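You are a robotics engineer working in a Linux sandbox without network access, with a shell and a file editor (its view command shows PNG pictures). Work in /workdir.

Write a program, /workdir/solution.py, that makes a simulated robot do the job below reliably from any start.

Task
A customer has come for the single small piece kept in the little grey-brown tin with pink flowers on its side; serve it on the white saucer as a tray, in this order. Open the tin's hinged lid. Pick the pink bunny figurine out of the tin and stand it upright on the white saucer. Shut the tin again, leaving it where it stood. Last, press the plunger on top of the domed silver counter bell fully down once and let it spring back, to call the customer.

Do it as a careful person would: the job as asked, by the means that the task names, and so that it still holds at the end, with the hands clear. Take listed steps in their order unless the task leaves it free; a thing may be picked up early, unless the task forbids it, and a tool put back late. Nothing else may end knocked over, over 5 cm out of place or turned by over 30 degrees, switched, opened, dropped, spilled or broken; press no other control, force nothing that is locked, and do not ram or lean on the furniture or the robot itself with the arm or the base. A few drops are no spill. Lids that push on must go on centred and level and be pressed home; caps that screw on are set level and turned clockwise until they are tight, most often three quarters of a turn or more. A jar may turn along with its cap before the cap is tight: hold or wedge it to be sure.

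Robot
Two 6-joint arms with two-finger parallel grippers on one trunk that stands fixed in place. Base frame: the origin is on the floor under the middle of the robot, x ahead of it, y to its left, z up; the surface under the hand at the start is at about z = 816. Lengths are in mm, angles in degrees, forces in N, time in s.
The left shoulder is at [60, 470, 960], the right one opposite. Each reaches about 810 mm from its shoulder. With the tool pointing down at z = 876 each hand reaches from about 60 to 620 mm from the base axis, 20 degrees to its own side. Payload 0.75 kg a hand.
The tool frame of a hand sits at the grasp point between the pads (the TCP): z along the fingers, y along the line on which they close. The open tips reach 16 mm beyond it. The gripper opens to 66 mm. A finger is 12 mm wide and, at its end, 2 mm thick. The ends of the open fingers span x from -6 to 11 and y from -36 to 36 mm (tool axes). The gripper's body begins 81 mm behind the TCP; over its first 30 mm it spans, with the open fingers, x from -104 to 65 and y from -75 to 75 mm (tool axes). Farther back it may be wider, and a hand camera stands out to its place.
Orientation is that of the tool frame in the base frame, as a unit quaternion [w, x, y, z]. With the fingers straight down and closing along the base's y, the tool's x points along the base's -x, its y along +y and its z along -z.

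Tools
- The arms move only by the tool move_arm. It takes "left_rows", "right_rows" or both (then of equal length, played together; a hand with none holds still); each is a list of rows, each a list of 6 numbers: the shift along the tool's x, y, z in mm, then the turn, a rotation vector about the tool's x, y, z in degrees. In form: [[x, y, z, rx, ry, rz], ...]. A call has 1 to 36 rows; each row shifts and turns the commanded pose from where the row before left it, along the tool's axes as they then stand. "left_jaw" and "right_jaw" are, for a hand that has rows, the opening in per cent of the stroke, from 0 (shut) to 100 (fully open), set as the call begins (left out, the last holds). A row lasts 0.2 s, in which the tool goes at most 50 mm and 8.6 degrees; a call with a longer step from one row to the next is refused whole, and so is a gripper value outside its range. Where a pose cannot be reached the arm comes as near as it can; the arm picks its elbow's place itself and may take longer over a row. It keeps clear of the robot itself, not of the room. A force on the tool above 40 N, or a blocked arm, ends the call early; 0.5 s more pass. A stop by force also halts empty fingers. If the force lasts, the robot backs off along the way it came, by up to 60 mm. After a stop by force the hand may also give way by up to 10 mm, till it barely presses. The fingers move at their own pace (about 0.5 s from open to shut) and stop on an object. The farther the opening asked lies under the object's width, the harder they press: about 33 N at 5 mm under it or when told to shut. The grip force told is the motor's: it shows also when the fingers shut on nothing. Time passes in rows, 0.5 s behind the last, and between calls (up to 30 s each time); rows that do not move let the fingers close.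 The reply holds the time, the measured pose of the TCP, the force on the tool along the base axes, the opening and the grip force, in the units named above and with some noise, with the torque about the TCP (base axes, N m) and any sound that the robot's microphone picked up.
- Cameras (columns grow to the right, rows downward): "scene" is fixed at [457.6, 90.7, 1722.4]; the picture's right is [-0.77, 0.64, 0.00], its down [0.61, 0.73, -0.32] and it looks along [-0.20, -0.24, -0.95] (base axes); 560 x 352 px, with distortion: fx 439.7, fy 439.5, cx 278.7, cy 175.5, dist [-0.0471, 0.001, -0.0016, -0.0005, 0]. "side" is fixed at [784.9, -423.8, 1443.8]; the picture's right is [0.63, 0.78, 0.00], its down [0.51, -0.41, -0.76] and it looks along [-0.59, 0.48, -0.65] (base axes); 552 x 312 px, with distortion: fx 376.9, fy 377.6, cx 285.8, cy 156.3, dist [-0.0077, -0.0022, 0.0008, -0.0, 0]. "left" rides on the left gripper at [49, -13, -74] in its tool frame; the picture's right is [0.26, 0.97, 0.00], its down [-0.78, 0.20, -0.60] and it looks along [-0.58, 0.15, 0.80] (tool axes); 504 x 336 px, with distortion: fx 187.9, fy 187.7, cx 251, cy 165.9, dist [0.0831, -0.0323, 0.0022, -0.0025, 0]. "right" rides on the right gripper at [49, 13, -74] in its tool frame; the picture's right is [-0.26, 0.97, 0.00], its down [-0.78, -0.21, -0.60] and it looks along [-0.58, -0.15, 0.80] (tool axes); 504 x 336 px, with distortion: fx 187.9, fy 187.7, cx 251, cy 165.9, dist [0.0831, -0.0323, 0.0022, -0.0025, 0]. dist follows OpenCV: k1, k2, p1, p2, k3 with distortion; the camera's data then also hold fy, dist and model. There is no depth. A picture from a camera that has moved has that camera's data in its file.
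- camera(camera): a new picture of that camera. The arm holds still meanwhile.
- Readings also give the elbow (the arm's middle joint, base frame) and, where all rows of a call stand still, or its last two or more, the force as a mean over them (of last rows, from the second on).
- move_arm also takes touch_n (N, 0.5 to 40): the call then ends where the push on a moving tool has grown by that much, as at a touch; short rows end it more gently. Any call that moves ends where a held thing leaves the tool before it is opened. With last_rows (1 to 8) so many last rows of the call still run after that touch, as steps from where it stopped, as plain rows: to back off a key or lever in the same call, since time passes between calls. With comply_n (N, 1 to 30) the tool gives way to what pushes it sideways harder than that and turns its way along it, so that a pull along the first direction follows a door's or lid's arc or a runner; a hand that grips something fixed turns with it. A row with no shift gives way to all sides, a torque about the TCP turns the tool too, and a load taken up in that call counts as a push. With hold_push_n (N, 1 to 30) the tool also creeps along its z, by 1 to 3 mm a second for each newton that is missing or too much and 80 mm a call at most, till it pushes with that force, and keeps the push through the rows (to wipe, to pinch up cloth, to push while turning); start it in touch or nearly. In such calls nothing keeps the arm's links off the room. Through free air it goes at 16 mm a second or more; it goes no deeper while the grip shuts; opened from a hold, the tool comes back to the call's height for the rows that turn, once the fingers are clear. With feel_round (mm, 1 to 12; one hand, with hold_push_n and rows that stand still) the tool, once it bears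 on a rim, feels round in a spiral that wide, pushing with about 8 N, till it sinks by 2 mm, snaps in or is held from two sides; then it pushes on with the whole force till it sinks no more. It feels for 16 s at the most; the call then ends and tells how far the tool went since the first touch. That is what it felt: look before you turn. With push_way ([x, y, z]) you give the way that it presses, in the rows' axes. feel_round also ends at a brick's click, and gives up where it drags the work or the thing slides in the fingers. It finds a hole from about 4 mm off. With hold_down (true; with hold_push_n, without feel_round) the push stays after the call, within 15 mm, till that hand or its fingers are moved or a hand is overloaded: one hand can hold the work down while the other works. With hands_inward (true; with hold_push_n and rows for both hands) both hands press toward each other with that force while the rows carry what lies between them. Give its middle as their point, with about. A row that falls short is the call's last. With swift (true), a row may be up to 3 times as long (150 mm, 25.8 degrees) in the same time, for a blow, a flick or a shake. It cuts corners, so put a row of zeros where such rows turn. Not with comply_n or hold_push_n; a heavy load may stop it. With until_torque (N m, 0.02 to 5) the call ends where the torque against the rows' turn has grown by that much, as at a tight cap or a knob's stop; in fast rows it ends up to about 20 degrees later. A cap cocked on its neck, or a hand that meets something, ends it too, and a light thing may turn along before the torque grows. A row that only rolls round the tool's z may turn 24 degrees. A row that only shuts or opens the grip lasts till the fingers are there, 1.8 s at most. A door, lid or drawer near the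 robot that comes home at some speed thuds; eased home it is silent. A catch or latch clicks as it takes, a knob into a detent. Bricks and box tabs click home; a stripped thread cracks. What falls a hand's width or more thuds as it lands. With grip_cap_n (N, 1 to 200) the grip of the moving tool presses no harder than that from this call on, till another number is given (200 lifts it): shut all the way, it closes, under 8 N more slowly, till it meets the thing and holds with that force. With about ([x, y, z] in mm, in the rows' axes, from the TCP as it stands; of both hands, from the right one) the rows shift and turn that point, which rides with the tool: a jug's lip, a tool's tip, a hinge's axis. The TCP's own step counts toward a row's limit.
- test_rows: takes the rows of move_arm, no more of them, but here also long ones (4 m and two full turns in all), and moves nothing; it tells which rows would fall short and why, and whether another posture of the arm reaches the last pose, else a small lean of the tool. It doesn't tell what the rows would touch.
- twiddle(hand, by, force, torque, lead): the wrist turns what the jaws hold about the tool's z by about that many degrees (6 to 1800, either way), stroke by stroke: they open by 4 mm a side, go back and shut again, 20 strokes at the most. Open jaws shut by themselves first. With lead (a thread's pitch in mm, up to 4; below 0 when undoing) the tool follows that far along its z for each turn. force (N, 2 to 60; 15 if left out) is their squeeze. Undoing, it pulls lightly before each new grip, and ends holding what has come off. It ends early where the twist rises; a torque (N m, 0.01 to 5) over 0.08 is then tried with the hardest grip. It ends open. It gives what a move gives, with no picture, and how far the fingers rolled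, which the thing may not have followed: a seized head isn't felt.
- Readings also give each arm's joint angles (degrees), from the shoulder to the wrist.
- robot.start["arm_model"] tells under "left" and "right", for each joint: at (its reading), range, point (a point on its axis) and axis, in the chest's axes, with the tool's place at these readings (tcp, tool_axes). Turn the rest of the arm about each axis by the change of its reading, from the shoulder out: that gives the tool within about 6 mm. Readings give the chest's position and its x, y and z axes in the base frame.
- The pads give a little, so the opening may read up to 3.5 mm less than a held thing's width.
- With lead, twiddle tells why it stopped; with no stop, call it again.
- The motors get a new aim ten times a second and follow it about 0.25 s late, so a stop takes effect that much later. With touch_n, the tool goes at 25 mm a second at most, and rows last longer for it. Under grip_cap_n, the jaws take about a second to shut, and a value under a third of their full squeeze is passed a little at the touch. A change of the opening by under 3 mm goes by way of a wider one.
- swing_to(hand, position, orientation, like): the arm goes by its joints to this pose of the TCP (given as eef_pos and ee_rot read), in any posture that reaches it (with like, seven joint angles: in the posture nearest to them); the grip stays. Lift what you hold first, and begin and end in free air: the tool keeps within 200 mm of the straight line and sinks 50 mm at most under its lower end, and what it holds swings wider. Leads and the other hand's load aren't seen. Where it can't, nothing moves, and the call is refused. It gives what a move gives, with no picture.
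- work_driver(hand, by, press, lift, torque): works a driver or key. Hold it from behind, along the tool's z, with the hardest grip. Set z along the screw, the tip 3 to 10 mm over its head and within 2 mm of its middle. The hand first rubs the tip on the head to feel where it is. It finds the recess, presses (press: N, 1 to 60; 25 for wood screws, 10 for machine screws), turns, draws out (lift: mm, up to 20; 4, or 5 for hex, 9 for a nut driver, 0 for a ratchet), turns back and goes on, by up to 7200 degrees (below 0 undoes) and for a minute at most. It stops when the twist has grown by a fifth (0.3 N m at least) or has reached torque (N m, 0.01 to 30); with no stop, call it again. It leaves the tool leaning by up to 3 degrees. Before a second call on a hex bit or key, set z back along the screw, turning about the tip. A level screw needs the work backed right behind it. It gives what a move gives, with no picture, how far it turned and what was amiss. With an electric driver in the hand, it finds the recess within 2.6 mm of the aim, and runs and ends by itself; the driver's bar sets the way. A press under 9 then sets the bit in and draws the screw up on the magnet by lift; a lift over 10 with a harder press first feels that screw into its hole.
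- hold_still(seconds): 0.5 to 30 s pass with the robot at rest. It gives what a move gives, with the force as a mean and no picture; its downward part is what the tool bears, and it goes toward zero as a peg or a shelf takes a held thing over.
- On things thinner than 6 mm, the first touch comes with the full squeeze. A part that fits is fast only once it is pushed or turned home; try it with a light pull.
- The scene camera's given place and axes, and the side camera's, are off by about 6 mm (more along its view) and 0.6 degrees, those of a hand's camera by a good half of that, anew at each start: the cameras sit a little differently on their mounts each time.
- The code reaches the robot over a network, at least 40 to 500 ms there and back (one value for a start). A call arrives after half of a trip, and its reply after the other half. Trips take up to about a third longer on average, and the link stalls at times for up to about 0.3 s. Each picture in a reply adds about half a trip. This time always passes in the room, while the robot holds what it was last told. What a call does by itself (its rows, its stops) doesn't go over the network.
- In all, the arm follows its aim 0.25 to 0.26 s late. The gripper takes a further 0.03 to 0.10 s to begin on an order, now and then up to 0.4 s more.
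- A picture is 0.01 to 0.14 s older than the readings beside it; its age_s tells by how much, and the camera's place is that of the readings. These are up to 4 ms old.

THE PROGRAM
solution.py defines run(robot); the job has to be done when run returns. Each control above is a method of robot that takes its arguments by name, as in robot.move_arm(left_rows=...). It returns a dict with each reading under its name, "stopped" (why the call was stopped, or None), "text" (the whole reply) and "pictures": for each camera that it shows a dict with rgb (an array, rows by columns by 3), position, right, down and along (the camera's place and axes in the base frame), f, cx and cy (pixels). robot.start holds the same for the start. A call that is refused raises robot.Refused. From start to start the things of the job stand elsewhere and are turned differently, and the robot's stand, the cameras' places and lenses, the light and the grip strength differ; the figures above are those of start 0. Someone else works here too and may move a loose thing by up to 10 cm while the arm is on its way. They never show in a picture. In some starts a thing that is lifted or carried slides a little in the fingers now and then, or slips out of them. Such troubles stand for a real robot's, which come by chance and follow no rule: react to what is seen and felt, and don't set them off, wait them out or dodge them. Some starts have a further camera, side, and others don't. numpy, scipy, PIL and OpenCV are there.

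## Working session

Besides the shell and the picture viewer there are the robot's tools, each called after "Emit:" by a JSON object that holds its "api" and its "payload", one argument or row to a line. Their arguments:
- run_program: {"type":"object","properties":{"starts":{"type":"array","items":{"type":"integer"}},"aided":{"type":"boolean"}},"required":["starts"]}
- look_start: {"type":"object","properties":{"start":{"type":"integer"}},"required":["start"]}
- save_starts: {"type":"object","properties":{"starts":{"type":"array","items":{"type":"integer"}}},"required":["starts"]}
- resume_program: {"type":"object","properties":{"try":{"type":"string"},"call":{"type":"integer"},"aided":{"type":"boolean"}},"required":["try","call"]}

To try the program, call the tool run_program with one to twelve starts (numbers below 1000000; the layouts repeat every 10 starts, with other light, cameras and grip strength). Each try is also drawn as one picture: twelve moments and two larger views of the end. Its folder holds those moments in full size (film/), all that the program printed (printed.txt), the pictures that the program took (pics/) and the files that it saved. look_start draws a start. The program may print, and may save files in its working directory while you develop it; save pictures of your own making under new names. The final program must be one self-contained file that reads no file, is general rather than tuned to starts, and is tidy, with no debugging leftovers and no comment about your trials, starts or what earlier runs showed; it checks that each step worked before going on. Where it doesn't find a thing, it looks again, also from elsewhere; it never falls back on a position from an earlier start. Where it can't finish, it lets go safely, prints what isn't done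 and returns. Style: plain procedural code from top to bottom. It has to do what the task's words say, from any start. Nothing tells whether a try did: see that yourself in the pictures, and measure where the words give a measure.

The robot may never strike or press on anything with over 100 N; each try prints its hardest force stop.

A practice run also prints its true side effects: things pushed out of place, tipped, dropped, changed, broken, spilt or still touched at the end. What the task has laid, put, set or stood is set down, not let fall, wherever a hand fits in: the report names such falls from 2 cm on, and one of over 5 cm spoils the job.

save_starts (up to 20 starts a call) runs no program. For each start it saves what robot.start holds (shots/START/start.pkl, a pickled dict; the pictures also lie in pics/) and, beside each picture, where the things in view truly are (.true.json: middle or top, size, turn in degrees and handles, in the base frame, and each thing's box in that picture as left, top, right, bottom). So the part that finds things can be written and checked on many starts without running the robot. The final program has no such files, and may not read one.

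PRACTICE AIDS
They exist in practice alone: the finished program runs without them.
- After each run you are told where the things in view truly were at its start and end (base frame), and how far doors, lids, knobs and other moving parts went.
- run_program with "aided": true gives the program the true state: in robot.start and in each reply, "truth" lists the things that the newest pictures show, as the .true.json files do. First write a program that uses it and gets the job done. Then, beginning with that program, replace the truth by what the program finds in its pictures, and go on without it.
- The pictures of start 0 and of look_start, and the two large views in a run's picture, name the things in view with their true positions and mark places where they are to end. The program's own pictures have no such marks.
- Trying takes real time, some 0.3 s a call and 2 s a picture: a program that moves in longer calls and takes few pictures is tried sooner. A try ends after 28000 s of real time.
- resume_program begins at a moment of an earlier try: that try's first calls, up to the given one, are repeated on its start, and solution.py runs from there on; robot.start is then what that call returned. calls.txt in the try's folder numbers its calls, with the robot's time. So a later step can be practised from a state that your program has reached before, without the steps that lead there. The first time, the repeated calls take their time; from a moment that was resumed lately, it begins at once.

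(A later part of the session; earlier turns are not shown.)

Emit:
{"api": "run_program", "payload": {
  "starts": [140,142,143,144,145,149],
  "aided": true
}}

```text
start 140: the program ran to its end; ended at 358 s after 119 calls; force stops 0; side effects: none; picture: runs/029_start140/film.png
truly, at the start (base frame, mm): floral tin lid middle [420.0, -50.0, 884.0], turned to -0.0 degrees (shut 0.0, open 100.0); saucer middle [326.0, -228.0, 826.0], turned 171.0 degrees; bell plunger middle [380.0, 120.0, 873.0], slid to -0.0 (shut 0.0, open 6.0); counter bell middle [380.0, 120.0, 839.0], turned -90.0 degrees; rubber price stamp middle [540.0, -190.0, 855.0], turned -90.0 degrees; floral tin middle [419.0, -50.0, 846.0], turned -90.0 degrees; pad of price tickets middle [555.0, -300.0, 821.0], turned -90.0 degrees; dip dish middle [580.0, -70.0, 831.0], turned -90.0 degrees; piggy bank middle [618.0, 104.0, 874.0], turned -70.0 degrees; ink pad middle [544.0, -445.0, 823.0], turned -90.0 degrees; tag drawer middle [397.0, 42.0, 706.0], slid to 0.0 (shut 0.0, open 340.0); ball of wrapping paper middle [680.0, -184.0, 830.0]; ink pad lid middle [616.0, -445.0, 819.0], turned to 180.0 degrees (shut 0.0, open 180.0); coin middle [672.0, -85.0, 817.0], turned 50.0 degrees; kitchen scale tare button middle [714.0, -385.0, 835.0], slid to -0.0 (shut 0.0, open 2.0); coin middle [700.0, -55.0, 817.0], turned -20.0 degrees
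truly, at the end (base frame, mm): floral tin lid middle [420.0, -47.0, 884.0], turned to -0.0 degrees (shut 0.0, open 100.0); pink bunny figurine middle [328.0, -230.0, 850.0], turned 37.0 degrees; saucer middle [326.0, -228.0, 826.0], turned 171.0 degrees; bell plunger middle [380.0, 121.0, 873.0], slid to -0.0 (shut 0.0, open 6.0); ink pad middle [544.0, -445.0, 823.0], turned -90.0 degrees; sponge middle [560.0, -570.0, 832.0]; cloth drawer middle [397.0, -562.0, 706.0], slid to 0.0 (shut 0.0, open 340.0); pad of price tickets middle [555.0, -300.0, 821.0], turned -90.0 degrees; ink pad lid middle [616.0, -445.0, 819.0], turned to 180.0 degrees (shut 0.0, open 180.0); counter bell middle [380.0, 121.0, 839.0], turned -90.0 degrees
truly, parts that move: floral tin lid turns from 0 (shut) to 100 (open) degrees: -0 at the start, -0 to 97.4 on the way, -0 at the end; bell plunger slides from 0 (shut) to 6 (open) mm: -0 at the start, -0 to 6 on the way, -0 at the end; tag drawer slides from 0 (shut) to 340 (open) mm: 0 at the start, 0 to 0 on the way, 0 at the end; ink pad lid turns from 0 (shut) to 180 (open) degrees: 180 at the start, 180 to 180 on the way, 180 at the end; kitchen scale tare button slides from 0 (shut) to 2 (open) mm: -0 at the start, -0 to -0 on the way, -0 at the end; cloth drawer slides from 0 (shut) to 340 (open) mm: 0 at the start, 0 to 0 on the way, 0 at the end
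47 Trouble: dropped on purpose.

start 142: the program ran to its end; ended at 844 s after 248 calls; force stops 0; side effects: pink bunny tipped; picture: runs/029_start142/film.png
truly, at the start (base frame, mm): floral tin lid middle [420.0, -50.0, 884.0], turned to -0.0 degrees (shut 0.0, open 100.0); saucer middle [337.0, -232.0, 826.0], turned 149.0 degrees; bell plunger middle [380.0, 120.0, 873.0], slid to -0.0 (shut 0.0, open 6.0); counter bell middle [380.0, 120.0, 839.0], turned -90.0 degrees; floral tin middle [419.0, -50.0, 846.0], turned -90.0 degrees; rubber price stamp middle [540.0, -190.0, 855.0], turned -90.0 degrees; pad of price tickets middle [555.0, -300.0, 821.0], turned -90.0 degrees; piggy bank middle [618.0, 104.0, 874.0], turned -70.0 degrees; ink pad middle [544.0, -445.0, 823.0], turned -90.0 degrees; tag drawer middle [397.0, 42.0, 706.0], slid to 0.0 (shut 0.0, open 340.0); dip dish middle [580.0, -70.0, 831.0], turned -90.0 degrees; ink pad lid middle [616.0, -445.0, 819.0], turned to 180.0 degrees (shut 0.0, open 180.0); ball of wrapping paper middle [680.0, -184.0, 830.0]; coin middle [672.0, -85.0, 817.0], turned 50.0 degrees; kitchen scale tare button middle [714.0, -385.0, 835.0], slid to -0.0 (shut 0.0, open 2.0); coin middle [685.0, -20.0, 817.0], turned -90.0 degrees
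truly, at the end (base frame, mm): floral tin lid middle [446.0, -53.0, 896.0], turned to 89.6 degrees (shut 0.0, open 100.0); pink bunny figurine middle [341.0, -232.0, 836.0], turned -118.0 degrees; saucer middle [337.0, -232.0, 826.0], turned 149.0 degrees; bell plunger middle [380.0, 120.0, 873.0], slid to -0.0 (shut 0.0, open 6.0); ink pad middle [544.0, -445.0, 823.0], turned -90.0 degrees; sponge middle [560.0, -570.0, 832.0]; cloth drawer middle [397.0, -562.0, 706.0], slid to 0.0 (shut 0.0, open 340.0); pad of price tickets middle [555.0, -300.0, 821.0], turned -90.0 degrees; ink pad lid middle [616.0, -445.0, 819.0], turned to 180.0 degrees (shut 0.0, open 180.0); counter bell middle [380.0, 120.0, 839.0], turned -90.0 degrees; rubber price stamp middle [540.0, -190.0, 855.0], turned -90.0 degrees
truly, parts that move: floral tin lid turns from 0 (shut) to 100 (open) degrees: -0 at the start, -0 to 89.6 on the way, 89.6 at the end; bell plunger slides from 0 (shut) to 6 (open) mm: -0 at the start, -0 to -0 on the way, -0 at the end; tag drawer slides from 0 (shut) to 340 (open) mm: 0 at the start, 0 to 0 on the way, 0 at the end; ink pad lid turns from 0 (shut) to 180 (open) degrees: 180 at the start, 180 to 180 on the way, 180 at the end; kitchen scale tare button slides from 0 (shut) to 2 (open) mm: -0 at the start, -0 to -0 on the way, -0 at the end; cloth drawer slides from 0 (shut) to 340 (open) mm: 0 at the start, 0 to 0 on the way, 0 at the end
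47 Trouble: the bunny slipped out of the fingers.
121 Trouble: the fingers missed the bunny.
141 Trouble: the fingers missed the bunny.
162 Trouble: the fingers missed the bunny.
182 Trouble: the fingers missed the bunny.
203 Trouble: the bunny slipped out of the fingers.
219 Trouble: the bunny is not as it was.
240 Trouble: the fingers missed the bunny.
246 Not done: standing the bunny on the saucer, shutting the tin, ringing the bell.

start 143: the program ran to its end; ended at 448 s after 148 calls; force stops 0; side effects: pink bunny was dropped, not set down; pink bunny figurine was let fall 6 cm into its place; picture: runs/029_start143/film.png
truly, at the start (base frame, mm): floral tin lid middle [420.0, 0.0, 884.0], turned to -0.0 degrees (shut 0.0, open 100.0); saucer middle [367.0, -286.0, 826.0], turned 123.0 degrees; bell plunger middle [380.0, 170.0, 873.0], slid to -0.0 (shut 0.0, open 6.0); counter bell middle [380.0, 170.0, 839.0], turned -90.0 degrees; floral tin middle [419.0, 0.0, 846.0], turned -90.0 degrees; piggy bank middle [618.0, 154.0, 874.0], turned -70.0 degrees; tag drawer middle [397.0, 92.0, 706.0], slid to 0.0 (shut 0.0, open 340.0); dip dish middle [580.0, -20.0, 831.0], turned -90.0 degrees; rubber price stamp middle [540.0, -140.0, 855.0], turned -90.0 degrees; pad of price tickets middle [555.0, -250.0, 821.0], turned -90.0 degrees; coin middle [685.0, 30.0, 817.0], turned -90.0 degrees; coin middle [672.0, -35.0, 817.0], turned 50.0 degrees; coin middle [700.0, -5.0, 817.0], turned -20.0 degrees
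truly, at the end (base frame, mm): floral tin lid middle [418.0, -1.0, 884.0], turned to -0.0 degrees (shut 0.0, open 100.0); pink bunny figurine middle [368.0, -289.0, 850.0], turned 35.0 degrees; saucer middle [367.0, -286.0, 826.0], turned 123.0 degrees; bell plunger middle [379.0, 170.0, 873.0], slid to -0.0 (shut 0.0, open 6.0); sponge middle [560.0, -520.0, 832.0]; ink pad middle [544.0, -395.0, 823.0], turned -90.0 degrees; cloth drawer middle [397.0, -512.0, 706.0], slid to 0.0 (shut 0.0, open 340.0); counter bell middle [379.0, 170.0, 839.0], turned -90.0 degrees; ink pad lid middle [616.0, -395.0, 819.0], turned to 180.0 degrees (shut 0.0, open 180.0); pad of price tickets middle [555.0, -250.0, 821.0], turned -90.0 degrees
truly, parts that move: floral tin lid turns from 0 (shut) to 100 (open) degrees: -0 at the start, -0 to 94.7 on the way, -0 at the end; bell plunger slides from 0 (shut) to 6 (open) mm: -0 at the start, -0 to 6 on the way, -0 at the end; tag drawer slides from 0 (shut) to 340 (open) mm: 0 at the start, 0 to 0 on the way, 0 at the end; cloth drawer slides from 0 (shut) to 340 (open) mm: 0 at the start, 0 to 0 on the way, 0 at the end; ink pad lid turns from 0 (shut) to 180 (open) degrees: 180 at the start, 180 to 180 on the way, 180 at the end; cash box lid turns from 0 (shut) to 100 (open) degrees: -0 at the start, -0 to -0 on the way, -0 at the end; kitchen scale tare button slides from 0 (shut) to 2 (open) mm: -0 at the start, -0 to -0 on the way, -0 at the end
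50 Trouble: dropped on purpose.

start 144: the program ran to its end; ended at 1093 s after 326 calls; force stops 2, the hardest at 40 N; side effects: none; picture: runs/029_start144/film.png
truly, at the start (base frame, mm): floral tin lid middle [420.0, -50.0, 884.0], turned to -0.0 degrees (shut 0.0, open 100.0); saucer middle [369.0, -224.0, 826.0], turned 152.0 degrees; bell plunger middle [380.0, 120.0, 873.0], slid to -0.0 (shut 0.0, open 6.0); floral tin middle [419.0, -50.0, 846.0], turned -90.0 degrees; rubber price stamp middle [540.0, -190.0, 855.0], turned -90.0 degrees; counter bell middle [380.0, 120.0, 839.0], turned -90.0 degrees; dip dish middle [580.0, -70.0, 831.0], turned -90.0 degrees; pad of price tickets middle [555.0, -300.0, 821.0], turned -90.0 degrees; tag drawer middle [397.0, 42.0, 706.0], slid to 0.0 (shut 0.0, open 340.0); ball of wrapping paper middle [680.0, -184.0, 830.0]; piggy bank middle [618.0, 104.0, 874.0], turned -70.0 degrees; coin middle [672.0, -85.0, 817.0], turned 50.0 degrees; ink pad middle [544.0, -445.0, 823.0], turned -90.0 degrees; coin middle [685.0, -20.0, 817.0], turned -90.0 degrees; coin middle [700.0, -55.0, 817.0], turned -20.0 degrees
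truly, at the end (base frame, mm): floral tin lid middle [419.0, -50.0, 884.0], turned to -0.0 degrees (shut 0.0, open 100.0); pink bunny figurine middle [364.0, -224.0, 850.0], turned -91.0 degrees; saucer middle [369.0, -224.0, 826.0], turned 151.0 degrees; bell plunger middle [380.0, 120.0, 873.0], slid to -0.0 (shut 0.0, open 6.0); ink pad middle [544.0, -445.0, 823.0], turned -90.0 degrees; sponge middle [560.0, -570.0, 832.0]; cloth drawer middle [397.0, -562.0, 706.0], slid to 0.0 (shut 0.0, open 340.0); pad of price tickets middle [555.0, -300.0, 821.0], turned -90.0 degrees; ink pad lid middle [616.0, -445.0, 819.0], turned to 180.0 degrees (shut 0.0, open 180.0); counter bell middle [380.0, 120.0, 839.0], turned -90.0 degrees
truly, parts that move: floral tin lid turns from 0 (shut) to 100 (open) degrees: -0 at the start, -0 to 97.9 on the way, -0 at the end; bell plunger slides from 0 (shut) to 6 (open) mm: -0 at the start, -0 to 6 on the way, -0 at the end; tag drawer slides from 0 (shut) to 340 (open) mm: 0 at the start, 0 to 0 on the way, 0 at the end; cloth drawer slides from 0 (shut) to 340 (open) mm: 0 at the start, 0 to 0 on the way, 0 at the end; ink pad lid turns from 0 (shut) to 180 (open) degrees: 180 at the start, 180 to 180 on the way, 180 at the end; kitchen scale tare button slides from 0 (shut) to 2 (open) mm: -0 at the start, -0 to -0 on the way, -0 at the end
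47 Trouble: dropped on purpose.
68 Trouble: the bunny slipped out of the fingers.
89 Trouble: the right arm was stopped: stopped in row 2 (right hand): the held thing left the tool; the commanded pose is now the measured one.
103 Trouble: the bunny is not as it was.
212 Trouble: the right arm was stopped: stopped in row 5 (right hand): the force on the tool passed its limit at 40 N (the readings are from after the sto
232 Trouble: the right arm was stopped: stopped in row 3 (right hand): the force on the tool passed its limit at 40 N (the readings are from after the sto
256 Trouble: the bunny slipped out of the fingers.

start 145: the program ran to its end; ended at 496 s after 131 calls; force stops 0; side effects: none; picture: runs/029_start145/film.png
truly, at the start (base frame, mm): floral tin lid middle [470.0, 0.0, 884.0], turned to -0.0 degrees (shut 0.0, open 100.0); saucer middle [418.0, -221.0, 826.0], turned 168.0 degrees; bell plunger middle [430.0, 170.0, 873.0], slid to -0.0 (shut 0.0, open 6.0); counter bell middle [430.0, 170.0, 839.0], turned -90.0 degrees; floral tin middle [469.0, 0.0, 846.0], turned -90.0 degrees; tag drawer middle [447.0, 92.0, 706.0], slid to 0.0 (shut 0.0, open 340.0); piggy bank middle [668.0, 154.0, 874.0], turned -70.0 degrees; dip dish middle [630.0, -20.0, 831.0], turned -90.0 degrees; rubber price stamp middle [590.0, -140.0, 855.0], turned -90.0 degrees
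truly, at the end (base frame, mm): floral tin lid middle [470.0, 1.0, 884.0], turned to -0.0 degrees (shut 0.0, open 100.0); pink bunny figurine middle [422.0, -218.0, 850.0], turned 138.0 degrees; saucer middle [418.0, -221.0, 826.0], turned 169.0 degrees; bell plunger middle [431.0, 169.0, 873.0], slid to -0.0 (shut 0.0, open 6.0); cloth drawer middle [447.0, -512.0, 706.0], slid to 0.0 (shut 0.0, open 340.0); ink pad middle [594.0, -395.0, 823.0], turned -90.0 degrees; sponge middle [610.0, -520.0, 832.0]; counter bell middle [431.0, 169.0, 839.0], turned -90.0 degrees
truly, parts that move: floral tin lid turns from 0 (shut) to 100 (open) degrees: -0 at the start, -0 to 94.6 on the way, -0 at the end; bell plunger slides from 0 (shut) to 6 (open) mm: -0 at the start, -0 to 6 on the way, -0 at the end; tag drawer slides from 0 (shut) to 340 (open) mm: 0 at the start, 0 to 0 on the way, 0 at the end; cloth drawer slides from 0 (shut) to 340 (open) mm: 0 at the start, 0 to 0 on the way, 0 at the end; ink pad lid turns from 0 (shut) to 180 (open) degrees: 180 at the start, 180 to 180 on the way, 180 at the end; kitchen scale tare button slides from 0 (shut) to 2 (open) mm: -0 at the start, -0 to -0 on the way, -0 at the end
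51 Trouble: dropped on purpose.

start 149: the program ran to its end; ended at 460 s after 150 calls; force stops 0; side effects: none; picture: runs/029_start149/film.png
truly, at the start (base frame, mm): floral tin lid middle [470.0, 0.0, 884.0], turned to -0.0 degrees (shut 0.0, open 100.0); saucer middle [421.0, -254.0, 826.0], turned 13.0 degrees; bell plunger middle [430.0, 170.0, 873.0], slid to -0.0 (shut 0.0, open 6.0); counter bell middle [430.0, 170.0, 839.0], turned -90.0 degrees; floral tin middle [469.0, 0.0, 846.0], turned -90.0 degrees; tag drawer middle [447.0, 92.0, 706.0], slid to 0.0 (shut 0.0, open 340.0); rubber price stamp middle [590.0, -140.0, 855.0], turned -90.0 degrees; piggy bank middle [668.0, 154.0, 874.0], turned -70.0 degrees; dip dish middle [630.0, -20.0, 831.0], turned -90.0 degrees; pad of price tickets middle [605.0, -250.0, 821.0], turned -90.0 degrees
truly, at the end (base frame, mm): floral tin lid middle [467.0, 0.0, 884.0], turned to -0.0 degrees (shut 0.0, open 100.0); pink bunny figurine middle [423.0, -248.0, 850.0], turned 142.0 degrees; saucer middle [421.0, -254.0, 826.0], turned 13.0 degrees; bell plunger middle [430.0, 170.0, 873.0], slid to -0.0 (shut 0.0, open 6.0); cloth drawer middle [447.0, -512.0, 706.0], slid to 0.0 (shut 0.0, open 340.0); ink pad middle [594.0, -395.0, 823.0], turned -90.0 degrees; sponge middle [610.0, -520.0, 832.0]; counter bell middle [430.0, 170.0, 839.0], turned -90.0 degrees
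truly, parts that move: floral tin lid turns from 0 (shut) to 100 (open) degrees: -0 at the start, -0 to 97.2 on the way, -0 at the end; bell plunger slides from 0 (shut) to 6 (open) mm: -0 at the start, -0 to 6 on the way, -0 at the end; tag drawer slides from 0 (shut) to 340 (open) mm: 0 at the start, 0 to 0 on the way, 0 at the end; cloth drawer slides from 0 (shut) to 340 (open) mm: 0 at the start, 0 to 0 on the way, 0 at the end; ink pad lid turns from 0 (shut) to 180 (open) degrees: 180 at the start, 180 to 180 on the way, 180 at the end; kitchen scale tare button slides from 0 (shut) to 2 (open) mm: -0 at the start, -0 to -0 on the way, -0 at the end
48 Trouble: dropped on purpose.
```

```bash
cd /workdir && cat > lg2.sh <<'EOF'
#!/bin/bash
# lg2.sh run start from to : events only
awk -v a=$3 -v b=$4 '/^[0-9]+ /{n=$1} n>=a&&n<=b' runs/$1_start$2/log.txt | grep -v 'miss \|seen ' | sed 's/lid [^ ]* tin [^ ]* //; s/ bell .*//; s/  */ /g; s/\[(.*//; s/; the commanded.*//' | awk '/PIC/{k=$0; sub(/^[0-9]+ /,"",k); if(k==l) next; l=k; print; next} /^[0-9]+ [rl] /{g=$0; sub(/.*gap /,"",g); split(g,q," "); if((q[1]-lg)^2>4||/stopped|heard/){print}; lg=q[1]; next} {print}' | cut -c1-150
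EOF
chmod +x lg2.sh; ./lg2.sh 029 142 42 165
```

```text
42 r t112 3 [420.2 -48.7 866.4] F [3. 3. 5.] gap 46.0 0.0 
43 PIC right bunny 420,-53,847/-91.0/0 saucer 337,-232,826
44 r t114 4 [419.7 -48.8 865.7] F [-3. -5. 4.] gap 33.4 18.8 
45 PIC right bunny 420,-54,847/-91.0/0 saucer 337,-232,826
47 r t124 12 [ 409.2 -148.2 946.8] F [ -8. -10. -4.] gap 0.0 19.6 stopped in row 12 (right hand): the held thing left the tool
Trouble: the bunny slipped out of the fingers.
48 l t125 4 [ 265.2 481.2 1057. ] F [ 1. 0. -1.] gap 65.9 0.0 
50 r t128 4 [ 409.9 -147.1 948. ] F [-0. -1. 1.] gap 14.0 0.1 
53 r t134 8 [ 372.3 -148.6 970.7] F [11. 14. 2.] gap 65.2 0.1 
54 PIC right bunny 485,-134,830/-83.0/95 saucer 337,-232,826
 both [ 507.4 -130.7 827.9 6. -88.9 115.4 0. ] best 0.94 0.98 
57 r t176 35 [ 468.5 -133.9 983.2] F [-21. -13. -6.] gap 47.7 0.1 
 again [ 510.5 -128.7 827.4 10.9 -91.9 119.9 0. ] support 0.91 grasp 18
 again [ 510. -129. 827.1 11.5 -91.6 123. 0. ] support 0.85 grasp 18
66 r t191 4 [ 472. -130.9 845.7] F [ 0. -1. 6.] gap 27.4 18.7 
67 PIC right bunny 489,-138,830/-97.0/95 saucer 337,-232,826
70 PIC right bunny 340,-234,868/-101.0/95 saucer 337,-232,826
 held [ 358.9 -225.8 869.4 12.1 -92.2 123.3 0. ] -> [ 358.1 -227.8 860.7 1.1 -93. 123.5 0. ] support 0.56
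72 PIC right bunny 344,-234,849/-101.0/95 saucer 337,-232,826
 held [ 362.2 -226.9 850. 12.3 -92.2 123.6 0. ] -> [ 363.8 -225.9 845.6 10.1 -95.2 126.1 0. ] support 0.68
77 PIC right bunny 346,-234,836/-101.0/95 saucer 337,-232,826
78 r t214 4 [ 326.7 -227. 850.9] F [-2. -1. 3.] gap 52.2 0.0 
82 r t228 35 [ 306.6 -229.3 975.2] F [10. 11. 2.] gap 65.8 0.1 
84 PIC right bunny 344,-245,836/-102.0/98 saucer 337,-232,826
 both [ 311.9 -243.1 835.6 12. 96.9 13.6 0. ] best 0.95 0.93 
87 r t281 27 [ 357.8 -247.7 982.1] F [-12. -9. -5.] gap 48.0 0.0 
 again [ 310. -239.9 836.1 13.4 99.3 10.1 0. ] support 0.89 grasp 16
 again [ 309.9 -239.5 837. 14.4 99.9 10.2 0. ] support 0.82 grasp 16
94 r t292 4 [ 357.6 -243.2 848.3] F [-1. -1. 6.] gap 29.6 20.0 
95 PIC right bunny 342,-240,836/-112.0/98 saucer 337,-232,826
96 r t295 9 [ 355.3 -245.5 882.4] F [ -1. 0. -12.] gap 23.9 20.0 
98 PIC right bunny 333,-230,863/-126.0/94 saucer 337,-232,826
 held [ 305.6 -232.4 869.4 15.5 100. 9. 0. ] -> [ 306.6 -229.1 855.6 21.8 105.6 2.3 0. ] support 0.58
100 PIC right bunny 331,-223,849/-126.0/93 saucer 337,-232,826
 held [ 303.9 -225.6 855. 15.4 100. 9. 0. ] -> [ 303.5 -221.7 842.7 21. 104. 2.8 0. ] support 0.57
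104 PIC right bunny 330,-223,837/-127.0/94 saucer 337,-232,826
105 r t310 4 [ 348. -229.6 851.2] F [ 0. -1. 6.] gap 52.1 0.2 
109 r t321 14 [ 291.4 -226.1 972.8] F [10. 12. 2.] gap 65.9 0.0 
110 PIC right bunny 331,-222,836/-129.0/98 saucer 337,-232,826
 both [ 340.5 -237.3 834.7 -30.5 -60.4 68. 0. ] best 0.92 0.93 
113 r t366 35 [ 299.5 -216.5 979.2] F [ -4. -11. -4.] gap 47.9 0.1 
 again [ 341.3 -230.1 833.3 -31. -50.9 55.1 0. ] support 0.81 grasp 0
 again [ 342.1 -230.3 831.4 -33.6 -50.2 55.5 0. ] support 0.75 grasp 0
121 r t380 4 [ 309. -202.8 861.5] F [1. 4. 5.] gap 0.3 0.0 
Trouble: the fingers missed the bunny.
122 l t381 4 [ 265.1 481.2 1057.2] F [1. 1. 1.] gap 65.9 0.1 
124 r t384 4 [ 309. -203.4 861.1] F [0. 1. 5.] gap 0.3 0.0 
128 r t398 35 [ 275.2 -200.3 973.3] F [ 7. 13. 2.] gap 66.1 0.0 
130 PIC right bunny 332,-222,836/-129.0/98 saucer 337,-232,826
 both [ 341.2 -237.3 833.8 -31.1 -61.2 68. 0. ] best 0.97 0.95 
133 r t444 35 [ 300.4 -216.6 978.9] F [ -5. -12. -4.] gap 47.9 0.1 
 again [ 342.2 -230.2 832.2 -32. -51.8 55.2 0. ] support 0.79 grasp 0
 again [ 342.4 -230.6 830.7 -34.1 -51. 54.6 0. ] support 0.76 grasp 0
141 r t458 4 [ 308.5 -201.6 859.7] F [-2. -2. 3.] gap 0.2 12.2 
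Trouble: the fingers missed the bunny.
142 l t459 4 [ 265.1 481.2 1057.2] F [ 0. -0. -1.] gap 65.9 0.0 
144 r t462 4 [ 308.5 -202.4 859.4] F [-4. -5. 4.] gap 14.0 0.1 
148 r t476 35 [ 274.4 -199.5 973.2] F [ 4. 12. 1.] gap 65.3 0.0 
150 PIC right bunny 340,-218,836/-140.0/98 saucer 337,-232,826
 both [ 346.4 -237.9 833.4 -41.6 -56.3 -192.8 0. ] best 0.96 0.92 
153 r t516 35 [ 309.7 -208.9 979.3] F [ -5. -11. -3.] gap 47.6 0.0 
 again [ 347.3 -230. 831.4 -38.1 -47.8 -177.9 0. ] support 0.94 grasp 0
 again [ 348.1 -230.3 829.9 -41.4 -47.6 -177.7 0. ] support 0.89 grasp 0
162 r t530 4 [ 315.9 -198.9 860.4] F [ 3. 6. -1.] gap 0.2 20.1 
Trouble: the fingers missed the bunny.
163 l t532 4 [ 265.1 481.2 1057.2] F [0. 0. 0.] gap 65.9 0.1 
165 r t534 4 [ 315.4 -199.1 860.2] F [-0. 3. -4.] gap 13.9 0.1 
```

```bash
cd /workdir; ls; ls parts; wc -l parts/*; cat mk.sh; cat drop.py parts/drop.py 2>/dev/null
```

```text
__pycache__
an1.pkl
an1.py
an2.py
an3.py
an4.py
bunfit.py
bunny.npy
circ.pkl
col.py
dev.py
dq.pkl
drop.py
e1.py
e2.py
ed.py
ex1.py
ex2.py
ex3.py
ex4.py
ex5.py
ex6.py
ex7.py
ex8.py
ex9.py
fing.pkl
fing.py
fing2.py
fing3.pkl
fing3.py
h0.py
kin_test.py
lg.sh
lg2.sh
mk.sh
mkres.py
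mont.py
o.txt
o1.txt
o2.txt
off.pkl
old
parts
pics
play.py
play2.py
res.py
rp.py
runs
shapefit.py
shots
show.py
sim.py
sm.py
solution.py
start0
summ.py
tile.py
tl1.py
tp1.py
ts1.py
ts2.py
tv1.py
tv2.py
tv3.py
tv4.py
tv5.py
viz
z1.py
z2.py
z3.py
z4.py
z5.py
z6.py
z7.py
z8.py
00_head.py
05_shapes.py
10_motion.py
20_vision.py
25_look.py
30_find.py
40_lid.py
50_bunny.py
60_bell.py
dev.py
   42 parts/00_head.py
  157 parts/05_shapes.py
  211 parts/10_motion.py
  122 parts/20_vision.py
  102 parts/25_look.py
  139 parts/30_find.py
   99 parts/40_lid.py
  391 parts/50_bunny.py
   94 parts/60_bell.py
   46 parts/dev.py
 1403 total
#!/bin/bash
# mk.sh [extra.py] : dev build with logging;  mk.sh final : the plain program
cd /workdir
if [ "$1" = final ]; then cat parts/[0-9]*.py | grep -v '# DEV$' > solution.py; else cat parts/[0-9]*.py $1 parts/dev.py > solution.py; fi
python3 -m py_compile solution.py


_set_down = set_down
DROPPED = []
def set_down(world, arm, spot):
    if DROPPED or spot is not None: return _set_down(world, arm, spot)
    DROPPED.append(1)
    rng = np.random.default_rng(int(abs(arm['robot'].start['left_eef_pos'][0] * 1000 + arm['robot'].start['right_ft_force'][0] * 1e5 + np.asarray(arm['robot'].start['pictures']['scene']['rgb']).sum())))
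    share = rng.choice([0.55, 0.6, 0.75, 1.0])
    place = world['tin'][:3] * (1 - share) + share * saucer_well(world) + [-20, 0, 15]
    carry(world, arm, place, arm['R'])
    go(arm, arm['p'], turn(turn(Z, rng.uniform(0, 360)) @ X, 18) @ arm['R'], 10)
    print('DROP', place)
    follow(arm, [], 50, 3, grip_cap_n=200); arm['load'] = None
    world['bunny'] = pose_of(arm['p'] - BUNNY_MIDDLE, np.eye(3))
    raise Trouble('dropped on purpose')
```

```bash
cd /workdir; cat parts/50_bunny.py
```

```text
# ---------------------------------------------------------------- seeing the bunny

def ground(world, point):
    """The height of what lies under this point: the saucer or the counter."""
    return TABLE + np.interp(length(point[:2] - world['saucer'][:2]), SAUCER_RADII, SAUCER_HEIGHTS)


def over_tin(world, point):
    return bool(np.all(np.abs(seen_from(world['tin'], point)[:2]) < TIN_HALF + 4))


def upright(pose):
    return length(pose[3:5]) < 20


def fit_bunny(view, model, starts, spread):
    """The best fit from any of these poses, and its support."""
    information, fits = np.diag(1 / np.array(spread, float) ** 2), []
    for start in starts:
        numbers, _, support = fit_edges(view, lambda n: (*model['shape'](n, view['t']), view['R'], view['t']),
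                                        start[:6], start[:6], information)
        surprise = (numbers - start[:6]) @ information @ (numbers - start[:6])
        fits.append((np.r_[numbers, 0], support - 0.01 * max(0, surprise - 8)))
    return max(fits, key=lambda fit: fit[1])


def likeliest(view, model, poses, radius, step, count):
    return [pose for pose, _ in sorted((search(view, model, [p], radius, step) for p in poses), key=lambda r: -r[1])[:count]]


def bunny_in_tin(world, view):
    """The pose of the bunny if it stands in the tin."""
    tin, (a, b) = world['tin'], TIN_HALF - TIN_WALL - 1
    mouth = np.array([point_of(tin, [x, y, TIN_RIM]) for x in (-a, a) for y in (-b, b)])
    view = dict(view, free=view['free'] & (covered_by(view, pixels_of(view, mouth)) > 0))
    poses = [np.r_[point_of(tin, [2, y, TIN_FLOOR]), 0, 0, tin[5] + t, 0] for y in range(-30, 31, 6) for t in (-40, 0, 40)]
    pose, support = fit_bunny(view, BUNNY_IN_TIN, likeliest(view, BUNNY_IN_TIN, poses, 4, 2, 3), (3, 3, 1, 2, 2, 20))
    print('   bunny in tin', np.round(pose, 1), 'support %.2f' % support)  # DEV
    return pose if support > 0.65 else None


def peach_spots(world, view):
    """The patches near the tin or the saucer that have the bunny's colour and about its size, the likeliest first."""
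    colour = np.dstack([-np.diff(np.log(view['rgb']), axis=2), view['tone'][..., 0]])
    colour -= np.median(colour[view['free']], 0)
    likeness = np.linalg.norm((colour - BUNNY_COLOUR) / [0.09, 0.09, 0.5], axis=2)
    body = np.array([point_of(world['tin'], [x, y, z]) for x in (-21, 21) for y in (-54, 54) for z in (0, TIN_RIM)])
    mask = (likeness < 1) & view['free'] & (covered_by(view, pixels_of(view, body)) == 0)
    mask = cv2.morphologyEx(mask.astype(np.uint8), cv2.MORPH_OPEN, np.ones((3, 3), np.uint8))
    count, labels, stats, middles = cv2.connectedComponentsWithStats(mask)
    picture, spots = view['picture'], []
    for label in range(1, count):
        ray = view['R'] @ np.r_[(middles[label] - [picture['cx'], picture['cy']]) / picture['f'], 1]
        depth = (TABLE + 20 - view['t'][2]) / min(ray[2], -1e-3)
        place, area = view['t'] + depth * ray, stats[label, 4] * (depth / picture['f']) ** 2
        if 300 < area < 4000 and min(length((place - world[name][:3])[:2]) for name in ('tin', 'saucer')) < 250:
            spots.append((likeness[labels == label].mean() + 0.3 * abs(np.log(area / 1100)), place))
    return [place for _, place in sorted(spots, key=lambda spot: spot[0])]


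def bunny_again(view, pose):
    """The bunny's pose in a further view, and its support."""
    starts = [pose] + likeliest(view, BUNNY, [pose], 16, 2, 1)
    return fit_bunny(view, BUNNY, starts, (6, 6, 2.5, 2, 2, 20) if upright(pose) else (8, 8, 3, 12, 12, 25))


def bunny_readings(world, view, place):
    """The poses, standing or lying, in which the bunny may be seen on the line of sight to this place."""
    def resting(R, height):
        middle = view['t'] + (place - view['t']) * (ground(world, place) + height - view['t'][2]) / (place - view['t'])[2]
        return pose_of(middle - R @ BUNNY_MIDDLE, R)

    poses = likeliest(view, BUNNY, [resting(turn(Z, heading), BUNNY_MIDDLE[2]) for heading in range(0, 360, 20)], 10, 2, 4)
    for quarter in range(0, 360, 90):
        lying = [turn(Z, quarter + heading) @ turn(Y, 90) @ turn(Z, roll) for heading in range(0, 90, 15) for roll in range(0, 360, 45)]
        poses += likeliest(view, BUNNY, [resting(R, 13) for R in lying], 10, 2, 3)
    return [pose for pose, support in (bunny_again(view, pose) for pose in poses) if support > 0.7]


def best_reading(readings, before, view):
    """The bunny's pose in this view that also fits the view before; from one side it may look alike standing and lying."""
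    fits = [(*bunny_again(view, pose), bunny_again(before, pose)[1]) for pose in readings]
    pose, support, support_before = max(fits, key=lambda fit: fit[1] + fit[2])
    print('   both', np.round(pose, 1), 'best %.2f %.2f' % (support_before, support), [(int(upright(f[0])), round(f[2], 2), round(f[1], 2)) for f in fits])  # DEV
    return pose if min(support, support_before) > 0.72 else None


def bunny_near(world, arm, place):
    """The bunny's pose if it is near this place."""
    def view_at(point, heading):
        view = view_from(arm, np.r_[point[:2], TABLE + 30], heading)
        if length(point[:2] - world['saucer'][:2]) < 130:
            saucer = locate(arm, view, SAUCER, world['saucer'], widely=True)
            world['saucer'] = world['saucer'] if saucer is None else saucer
        return view

    first = view_at(place, 0)
    for spot in sorted(peach_spots(world, first), key=lambda spot: length(spot - place))[:3]:
        readings = bunny_readings(world, first, spot) if length((spot - place)[:2]) < 200 and can_view(arm, spot) else []
        if readings:
            second = view_at(spot, -45 * arm['side'])
            readings += bunny_readings(world, second, point_of(readings[-1], BUNNY_MIDDLE))
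            pose = best_reading(readings, first, second)
            if pose is not None:
                return pose
    return None


def bunny_places(world):
    """Where to look for the bunny: where it was last, in the tin, where the fixed cameras suggest, all over the counter."""
    if world['bunny'] is not None:
        yield point_of(world['bunny'], BUNNY_MIDDLE)
    yield world['tin'][:3]
    for view in fixed_views(world):
        yield from peach_spots(world, view)[:3]
    for lookout in [world['saucer'], *LOOKOUTS]:
        yield lookout[:3]


def find_bunny(world):
    """Gives the arm that has found the bunny and has it in view."""
    for place in bunny_places(world):
        if over_tin(world, place):
            arm, _ = find_tin_for(world, plan_tin_grasp)
            pose = bunny_in_tin(world, arm['view'])
        else:
            arm = take_turn(world, world['arms'][0 if place[1] > 60 else 1])
            pose = bunny_near(world, arm, place) if can_view(arm, place) else None
        if pose is not None:
            world['bunny'] = pose
            return arm
    raise Impasse('the bunny does not stand in the tin, and is not to be seen on the counter or the saucer')


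# ---------------------------------------------------------------- picking up the bunny

GRASP_GAP = 48


def take_hold(world, arm):
    grip(arm, 20)
    if not 18 < arm['gap'] < 39:
        raise Trouble('the fingers missed the bunny')
    origin, R = frame(world['bunny'])
    arm['load'] = arm['R'].T @ (origin - arm['p']), arm['R'].T @ R


def tin_grasp(arm, tin, aside, height, roll):
    """The fingertips in or over the tin, clear of its front wall and of the open lid."""
    return on_thing(tin, np.array([6.5, aside, height]), turn(X, -roll * arm['side']) @ pitched(15), TIP_MIDDLE)


def plan_tin_grasp(world, at_hand):
    """The arm that is to reach into the tin, if possible one that also reaches the saucer, and its roll."""
    def poses(arm, roll):
        return [tin_grasp(arm, world['tin'], 0, 32, roll)]

    for arm in world['arms']:
        for roll in range(14 if arm is at_hand else 12):
            if reaches_saucer(world, arm) and reaches(arm, *poses(arm, roll)[0]):
                return arm, roll
    return choose(world, 'into the tin', range(16), poses, at_hand)


def pick_from_tin(world, arm, roll):
    def above(height):
        return tin_grasp(arm, world['tin'], aside, height, np.interp(height, (32, top), (roll, top_roll)))

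    aside, top = seen_from(world['tin'], world['bunny'][:3])[1], 2 * TIN_RIM - 8
    top_roll = next((more for more in range(roll, 35) if reaches(arm, *tin_grasp(arm, world['tin'], aside, top, more), EASY_REACH + 5)), 35)
    go(arm, *above(TIN_RIM + 28), gap=46)
    look(world, arm, TIN)
    bunny = bunny_in_tin(world, arm['view'])
    if bunny is None:
        raise Trouble('the bunny does not stand in the tin')
    in_tin = seen_from(world['tin'], bunny[:3])
    aside, room = in_tin[1], TIN_HALF[1] - TIN_WALL - abs(in_tin[1])
    gap = np.clip(2 * (room - 20), 41, 46)
    depth = np.clip((room - gap / 2 - 4) / np.tan(np.radians(26.5 + roll)) - gap / 2 * np.radians(roll), 18, 32)
    go(arm, *above(TIN_RIM + 8), 6, within=2, gap=gap)
    look(world, arm, TIN, 5)
    world['bunny'] = np.r_[point_of(world['tin'], in_tin), bunny[3:]]
    go(arm, *above(TIN_RIM - depth), 5, within=2.5)
    hand_view(arm)  # DEV
    take_hold(world, arm)
    hand_view(arm)  # DEV
    lead(arm, [above(height) for height in np.arange(TIN_RIM - depth + 1, 2 * TIN_RIM - depth + 24, 3.5)])


def finger_points(p, R, gap, backs):
    return np.vstack([finger_corners(gap, side, back) for side in (1, -1) for back in backs]) @ R.T + p


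def clearance(world, p, R, gap):
    """How far the hand in this pose stays from the tin and the bell, and its body from the counter."""
    body = np.array([[x, y, z] for x in np.linspace(-104, 65, 6) for y in np.linspace(-75, 75, 6) for z in (-81, -111)]) @ R.T + p
    points = np.vstack([body, finger_points(p, R, gap + 4, (20, 45, 70))])
    to_tin = np.abs(seen_from(world['tin'], points) - [9, 0, 0]) - [30, TIN_HALF[1], 102]
    to_bell = np.maximum(np.linalg.norm((points - world['bell'][:3])[:, :2], axis=1) - 44, points[:, 2] - TABLE - PLUNGER_TOP)
    return min(to_tin.max(1).min(), to_bell.min(), body[:, 2].min() - TABLE - 10)


def touches_saucer(world, p, R, gap):
    return any(point[2] < ground(world, point) + 1 for point in finger_points(p, R, gap + 6, (5, 10, 15)))


def grasps(world, bunny):
    """The tool's poses for taking the bunny from the counter or the saucer, the better ones first.

    A standing bunny is held by its ears, a lying one by its head and from the head's side, so that it can be stood up.
    """
    origin, axes = frame(bunny)
    if upright(bunny):
        heading = (bunny[5] + 90) % 180 - 90
        for pitch, roll in ((15, 0), (30, 0), (0, 0), (15, 12), (15, -12), (42, 0), (30, 12), (30, -12), (-15, 0)):
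            for flip in (0, 180):
                R = turn(Z, heading + flip) @ turn(X, roll) @ pitched(pitch)
                yield origin + 28 * Z - R @ (TIP_MIDDLE - 4 * Z), R
    else:
        head, heading = point_of(bunny, BUNNY_HEAD), np.degrees(np.arctan2(axes[1, 2], axes[0, 2]))
        for aside in (0, 25, -25):
            for pitch, flip in ((-30, 0), (45, 180), (0, 0), (0, 180), (15, 0), (-15, 180), (30, 0)):
                R = turn(Z, heading + flip + aside) @ pitched(pitch)
                depth = np.clip(head[2] - ground(world, head) - 7, 3, 7)
                yield head + R[:, 2] * depth / -R[2, 2] - R @ TIP_MIDDLE, R


def can_grasp(world, arm, p, R, room):
    return reaches(arm, p, R) and reaches(arm, p + 50 * Z, R, FULL_REACH) and clearance(world, p, R, GRASP_GAP) > room


def plan_grasp(world):
    """The arm that is to take the bunny from the counter or the saucer, and the number of its grasp."""
    for room, careful in ((10, True), (0, True), (0, False)):
        for arm in sorted(world['arms'], key=lambda arm: length(arm['points'][1] - world['saucer'][:3])):
            for number, (p, R) in enumerate(grasps(world, world['bunny'])):
                if can_grasp(world, arm, p, R, room) and not (careful and touches_saucer(world, p, R, GRASP_GAP)):
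                    return arm, number
    raise Trouble('no arm can get at the bunny')


def pick_from_counter(world, arm, number):
    rise(arm)
    p, R = list(grasps(world, world['bunny']))[number]
    go(arm, *leaned(arm, np.r_[p[:2], SAFE_HEIGHT], R), gap=GRASP_GAP)
    for up in (48, 30):
        go(arm, p + up * Z, R, 12, within=3)
        bunny, support = bunny_again(hand_view(arm), world['bunny'])
        print('   again', np.round(bunny, 1), 'support %.2f' % support, 'grasp', number)  # DEV
        if support < 0.75:
            raise Trouble('the bunny is not as it was')
        world['bunny'] = bunny
        p, R = min(grasps(world, bunny), key=lambda grasp: length(turn_vector(grasp[1] @ R.T)))
    go(arm, p, R, 6, within=2.5)
    hand_view(arm)  # DEV
    take_hold(world, arm)
    hand_view(arm)  # DEV
    go(arm, p + 35 * Z, R, 8)


# ---------------------------------------------------------------- setting down the bunny

def set_down_pose(load, place, R):
    """The tool's pose with axes R in which the bunny rests at this place, on its foot if it is upright."""
    axes = R @ load[1]
    middle = np.zeros(3) if axes[2, 2] > 0.9 else axes @ BUNNY_MIDDLE - 13 * Z
    return place - middle - R @ load[0], R


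def plan_set_down(world, arm, place):
    """The tool's axes for standing the bunny at this place, else for laying it there so that it can be grasped better."""
    load = arm['load']
    righted = righting(arm['R'] @ load[1]) @ arm['R']
    heading = np.degrees(np.arctan2(righted[0, 1], righted[1, 1]))
    for standing, R in ((True, turn(Z, heading) @ righted), (False, arm['R'])):
        for change in sorted(range(-180, 180, 15), key=abs):
            p, turned = set_down_pose(load, place, turn(Z, change) @ R)
            if can_grasp(world, arm, p, turned, 8):
                laid = pose_of(p + turned @ load[0], turned @ load[1])
                if standing or all(can_grasp(world, arm, *grasp, 5) for grasp in list(grasps(world, laid))[:2]):
                    return turned
    raise Trouble('the hand cannot get to where the bunny is to go')


def saucer_well(world):
    return world['saucer'][:3] + SAUCER_HEIGHTS[0] * Z


def reaches_saucer(world, arm):
    return reaches(arm, saucer_well(world) + 75 * Z, pitched(15))


def bare_spot(world):
    """A bare place on the counter at which one hand can leave the bunny for the other."""
    view = next(fixed_views(world))
    xs, ys = np.arange(240, 620, 5), np.arange(-250, 250, 5)
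    grid = np.array([[[x, y, TABLE] for y in ys] for x in xs])
    pixels = pixels_of(view, grid)
    tones, away = pixel_values(view['tone'], pixels), np.linalg.norm((grid - world['tin'][:3])[..., :2], axis=2)
    bare = np.all(np.abs(tones - np.median(tones[(away > 65) & (away < 110)], 0)) < [0.25, 0.06], axis=2)
    bare &= pixel_values(view['free'], pixels) & (away > 55)
    room = 5 * cv2.distanceTransform(np.pad(bare, 1).astype(np.uint8), cv2.DIST_L2, 5)[1:-1, 1:-1]
    for index in np.argsort(0.1 * away - np.minimum(room, 55), axis=None):
        place = grid.reshape(-1, 3)[index]
        if room.flat[index] > 30 and all(reaches(arm, place + 80 * Z, pitched(15)) for arm in world['arms']):
            return place
    raise Trouble('there is no bare place on the counter that both arms reach')


def carry(world, arm, place, R):
    """Takes the bunny to just above this place, low but clear of the tin and the bell."""
    def foot():
        return held_pose(arm)[:3]

    p, R = set_down_pose(arm['load'], place + 28 * Z, R)
    if over_tin(world, foot()):
        aside = seen_from(world['tin'], place)[1]
        way_out = point_of(world['tin'], [-10, np.sign(aside) * 100, 0] if abs(aside) > 100 else [-65, aside / 2, 0])
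        go(arm, *leaned(arm, arm['p'] + (way_out - foot()) * [1, 1, 0], arm['R']), 15)
    way = [(arm['p'] + share * (p - arm['p']), arm['R'] if share < 0.5 else R) for share in np.linspace(0.2, 0.8, 7)]
    if min(clearance(world, *pose, 40) for pose in way) < 5 or length(turn_vector(R @ arm['R'].T)) > 100:
        rise(arm)
        go(arm, *leaned(arm, np.r_[p[:2], SAFE_HEIGHT], R), 22)
    go(arm, p, R, 15)


def see_load(arm, view):
    """Notes how the bunny now sits in the fingers."""
    pose, view = held_pose(arm), dict(view, free=view['between fingers'])
    starts = [pose - [0, 0, sunk, 0, 0, 0, 0] for sunk in (0, 5, 10)]
    starts += likeliest(view, BUNNY, starts, 6, 2, 1)
    pose, support = fit_bunny(view, BUNNY, starts, (3, 3, 4, 8, 8, 12))
    print('   held', np.round(held_pose(arm), 1), '->', np.round(pose, 1), 'support %.2f' % support)  # DEV
    if support > 0.75:
        origin, R = frame(pose)
        arm['load'] = arm['R'].T @ (origin - arm['p']), arm['R'].T @ R


def release_bunny(world, arm):
    world['bunny'] = held_pose(arm)
    let_go(arm, GRASP_GAP + 4)
    go(arm, *leaned(arm, arm['p'] + 45 * Z - 8 * arm['R'][:, 2], arm['R']), 8)


def set_down(world, arm, spot):
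    """Puts the bunny in the middle of the saucer, or on the spot if one is given."""
    def plan():
        place = saucer_well(world) if spot is None else spot
        return place, plan_set_down(world, arm, place)

    carry(world, arm, *plan())
    for up in (14, 5):
        if spot is None:
            look(world, arm, SAUCER, 30)
        see_load(arm, arm['view'] if spot is None else hand_view(arm))
        place, R = plan()
        go(arm, *set_down_pose(arm['load'], place + up * Z, R), 6, within=4)
    if not feel_down(arm, 18):
        raise Trouble('the bunny does not come to rest')
    hand_view(arm)  # DEV
    release_bunny(world, arm)


def served(world):
    return upright(world['bunny']) and length((world['bunny'] - world['saucer'])[:2]) < 18


def serve_bunny(world):
    arm = holder(world)
    if arm is not None:
        find(world, SAUCER, arm)
        spot = None if reaches_saucer(world, arm) else bare_spot(world)
    else:
        looking = find_bunny(world)
        if served(world):
            return True
        in_tin = over_tin(world, world['bunny'][:3])
        arm, way = plan_tin_grasp(world, looking) if in_tin else plan_grasp(world)
        spot = None if reaches_saucer(world, arm) else bare_spot(world)
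        if in_tin and (arm is not looking or spot is not None):
            find(world, TIN, arm)
    try:
        if arm['load'] is None:
            (pick_from_tin if in_tin else pick_from_counter)(world, take_turn(world, arm), way)
        set_down(world, arm, spot)
    finally:
        if arm['gap'] < 15:
            world['bunny'] = pose_of(arm['p'] - BUNNY_MIDDLE, np.eye(3))
    return False
```

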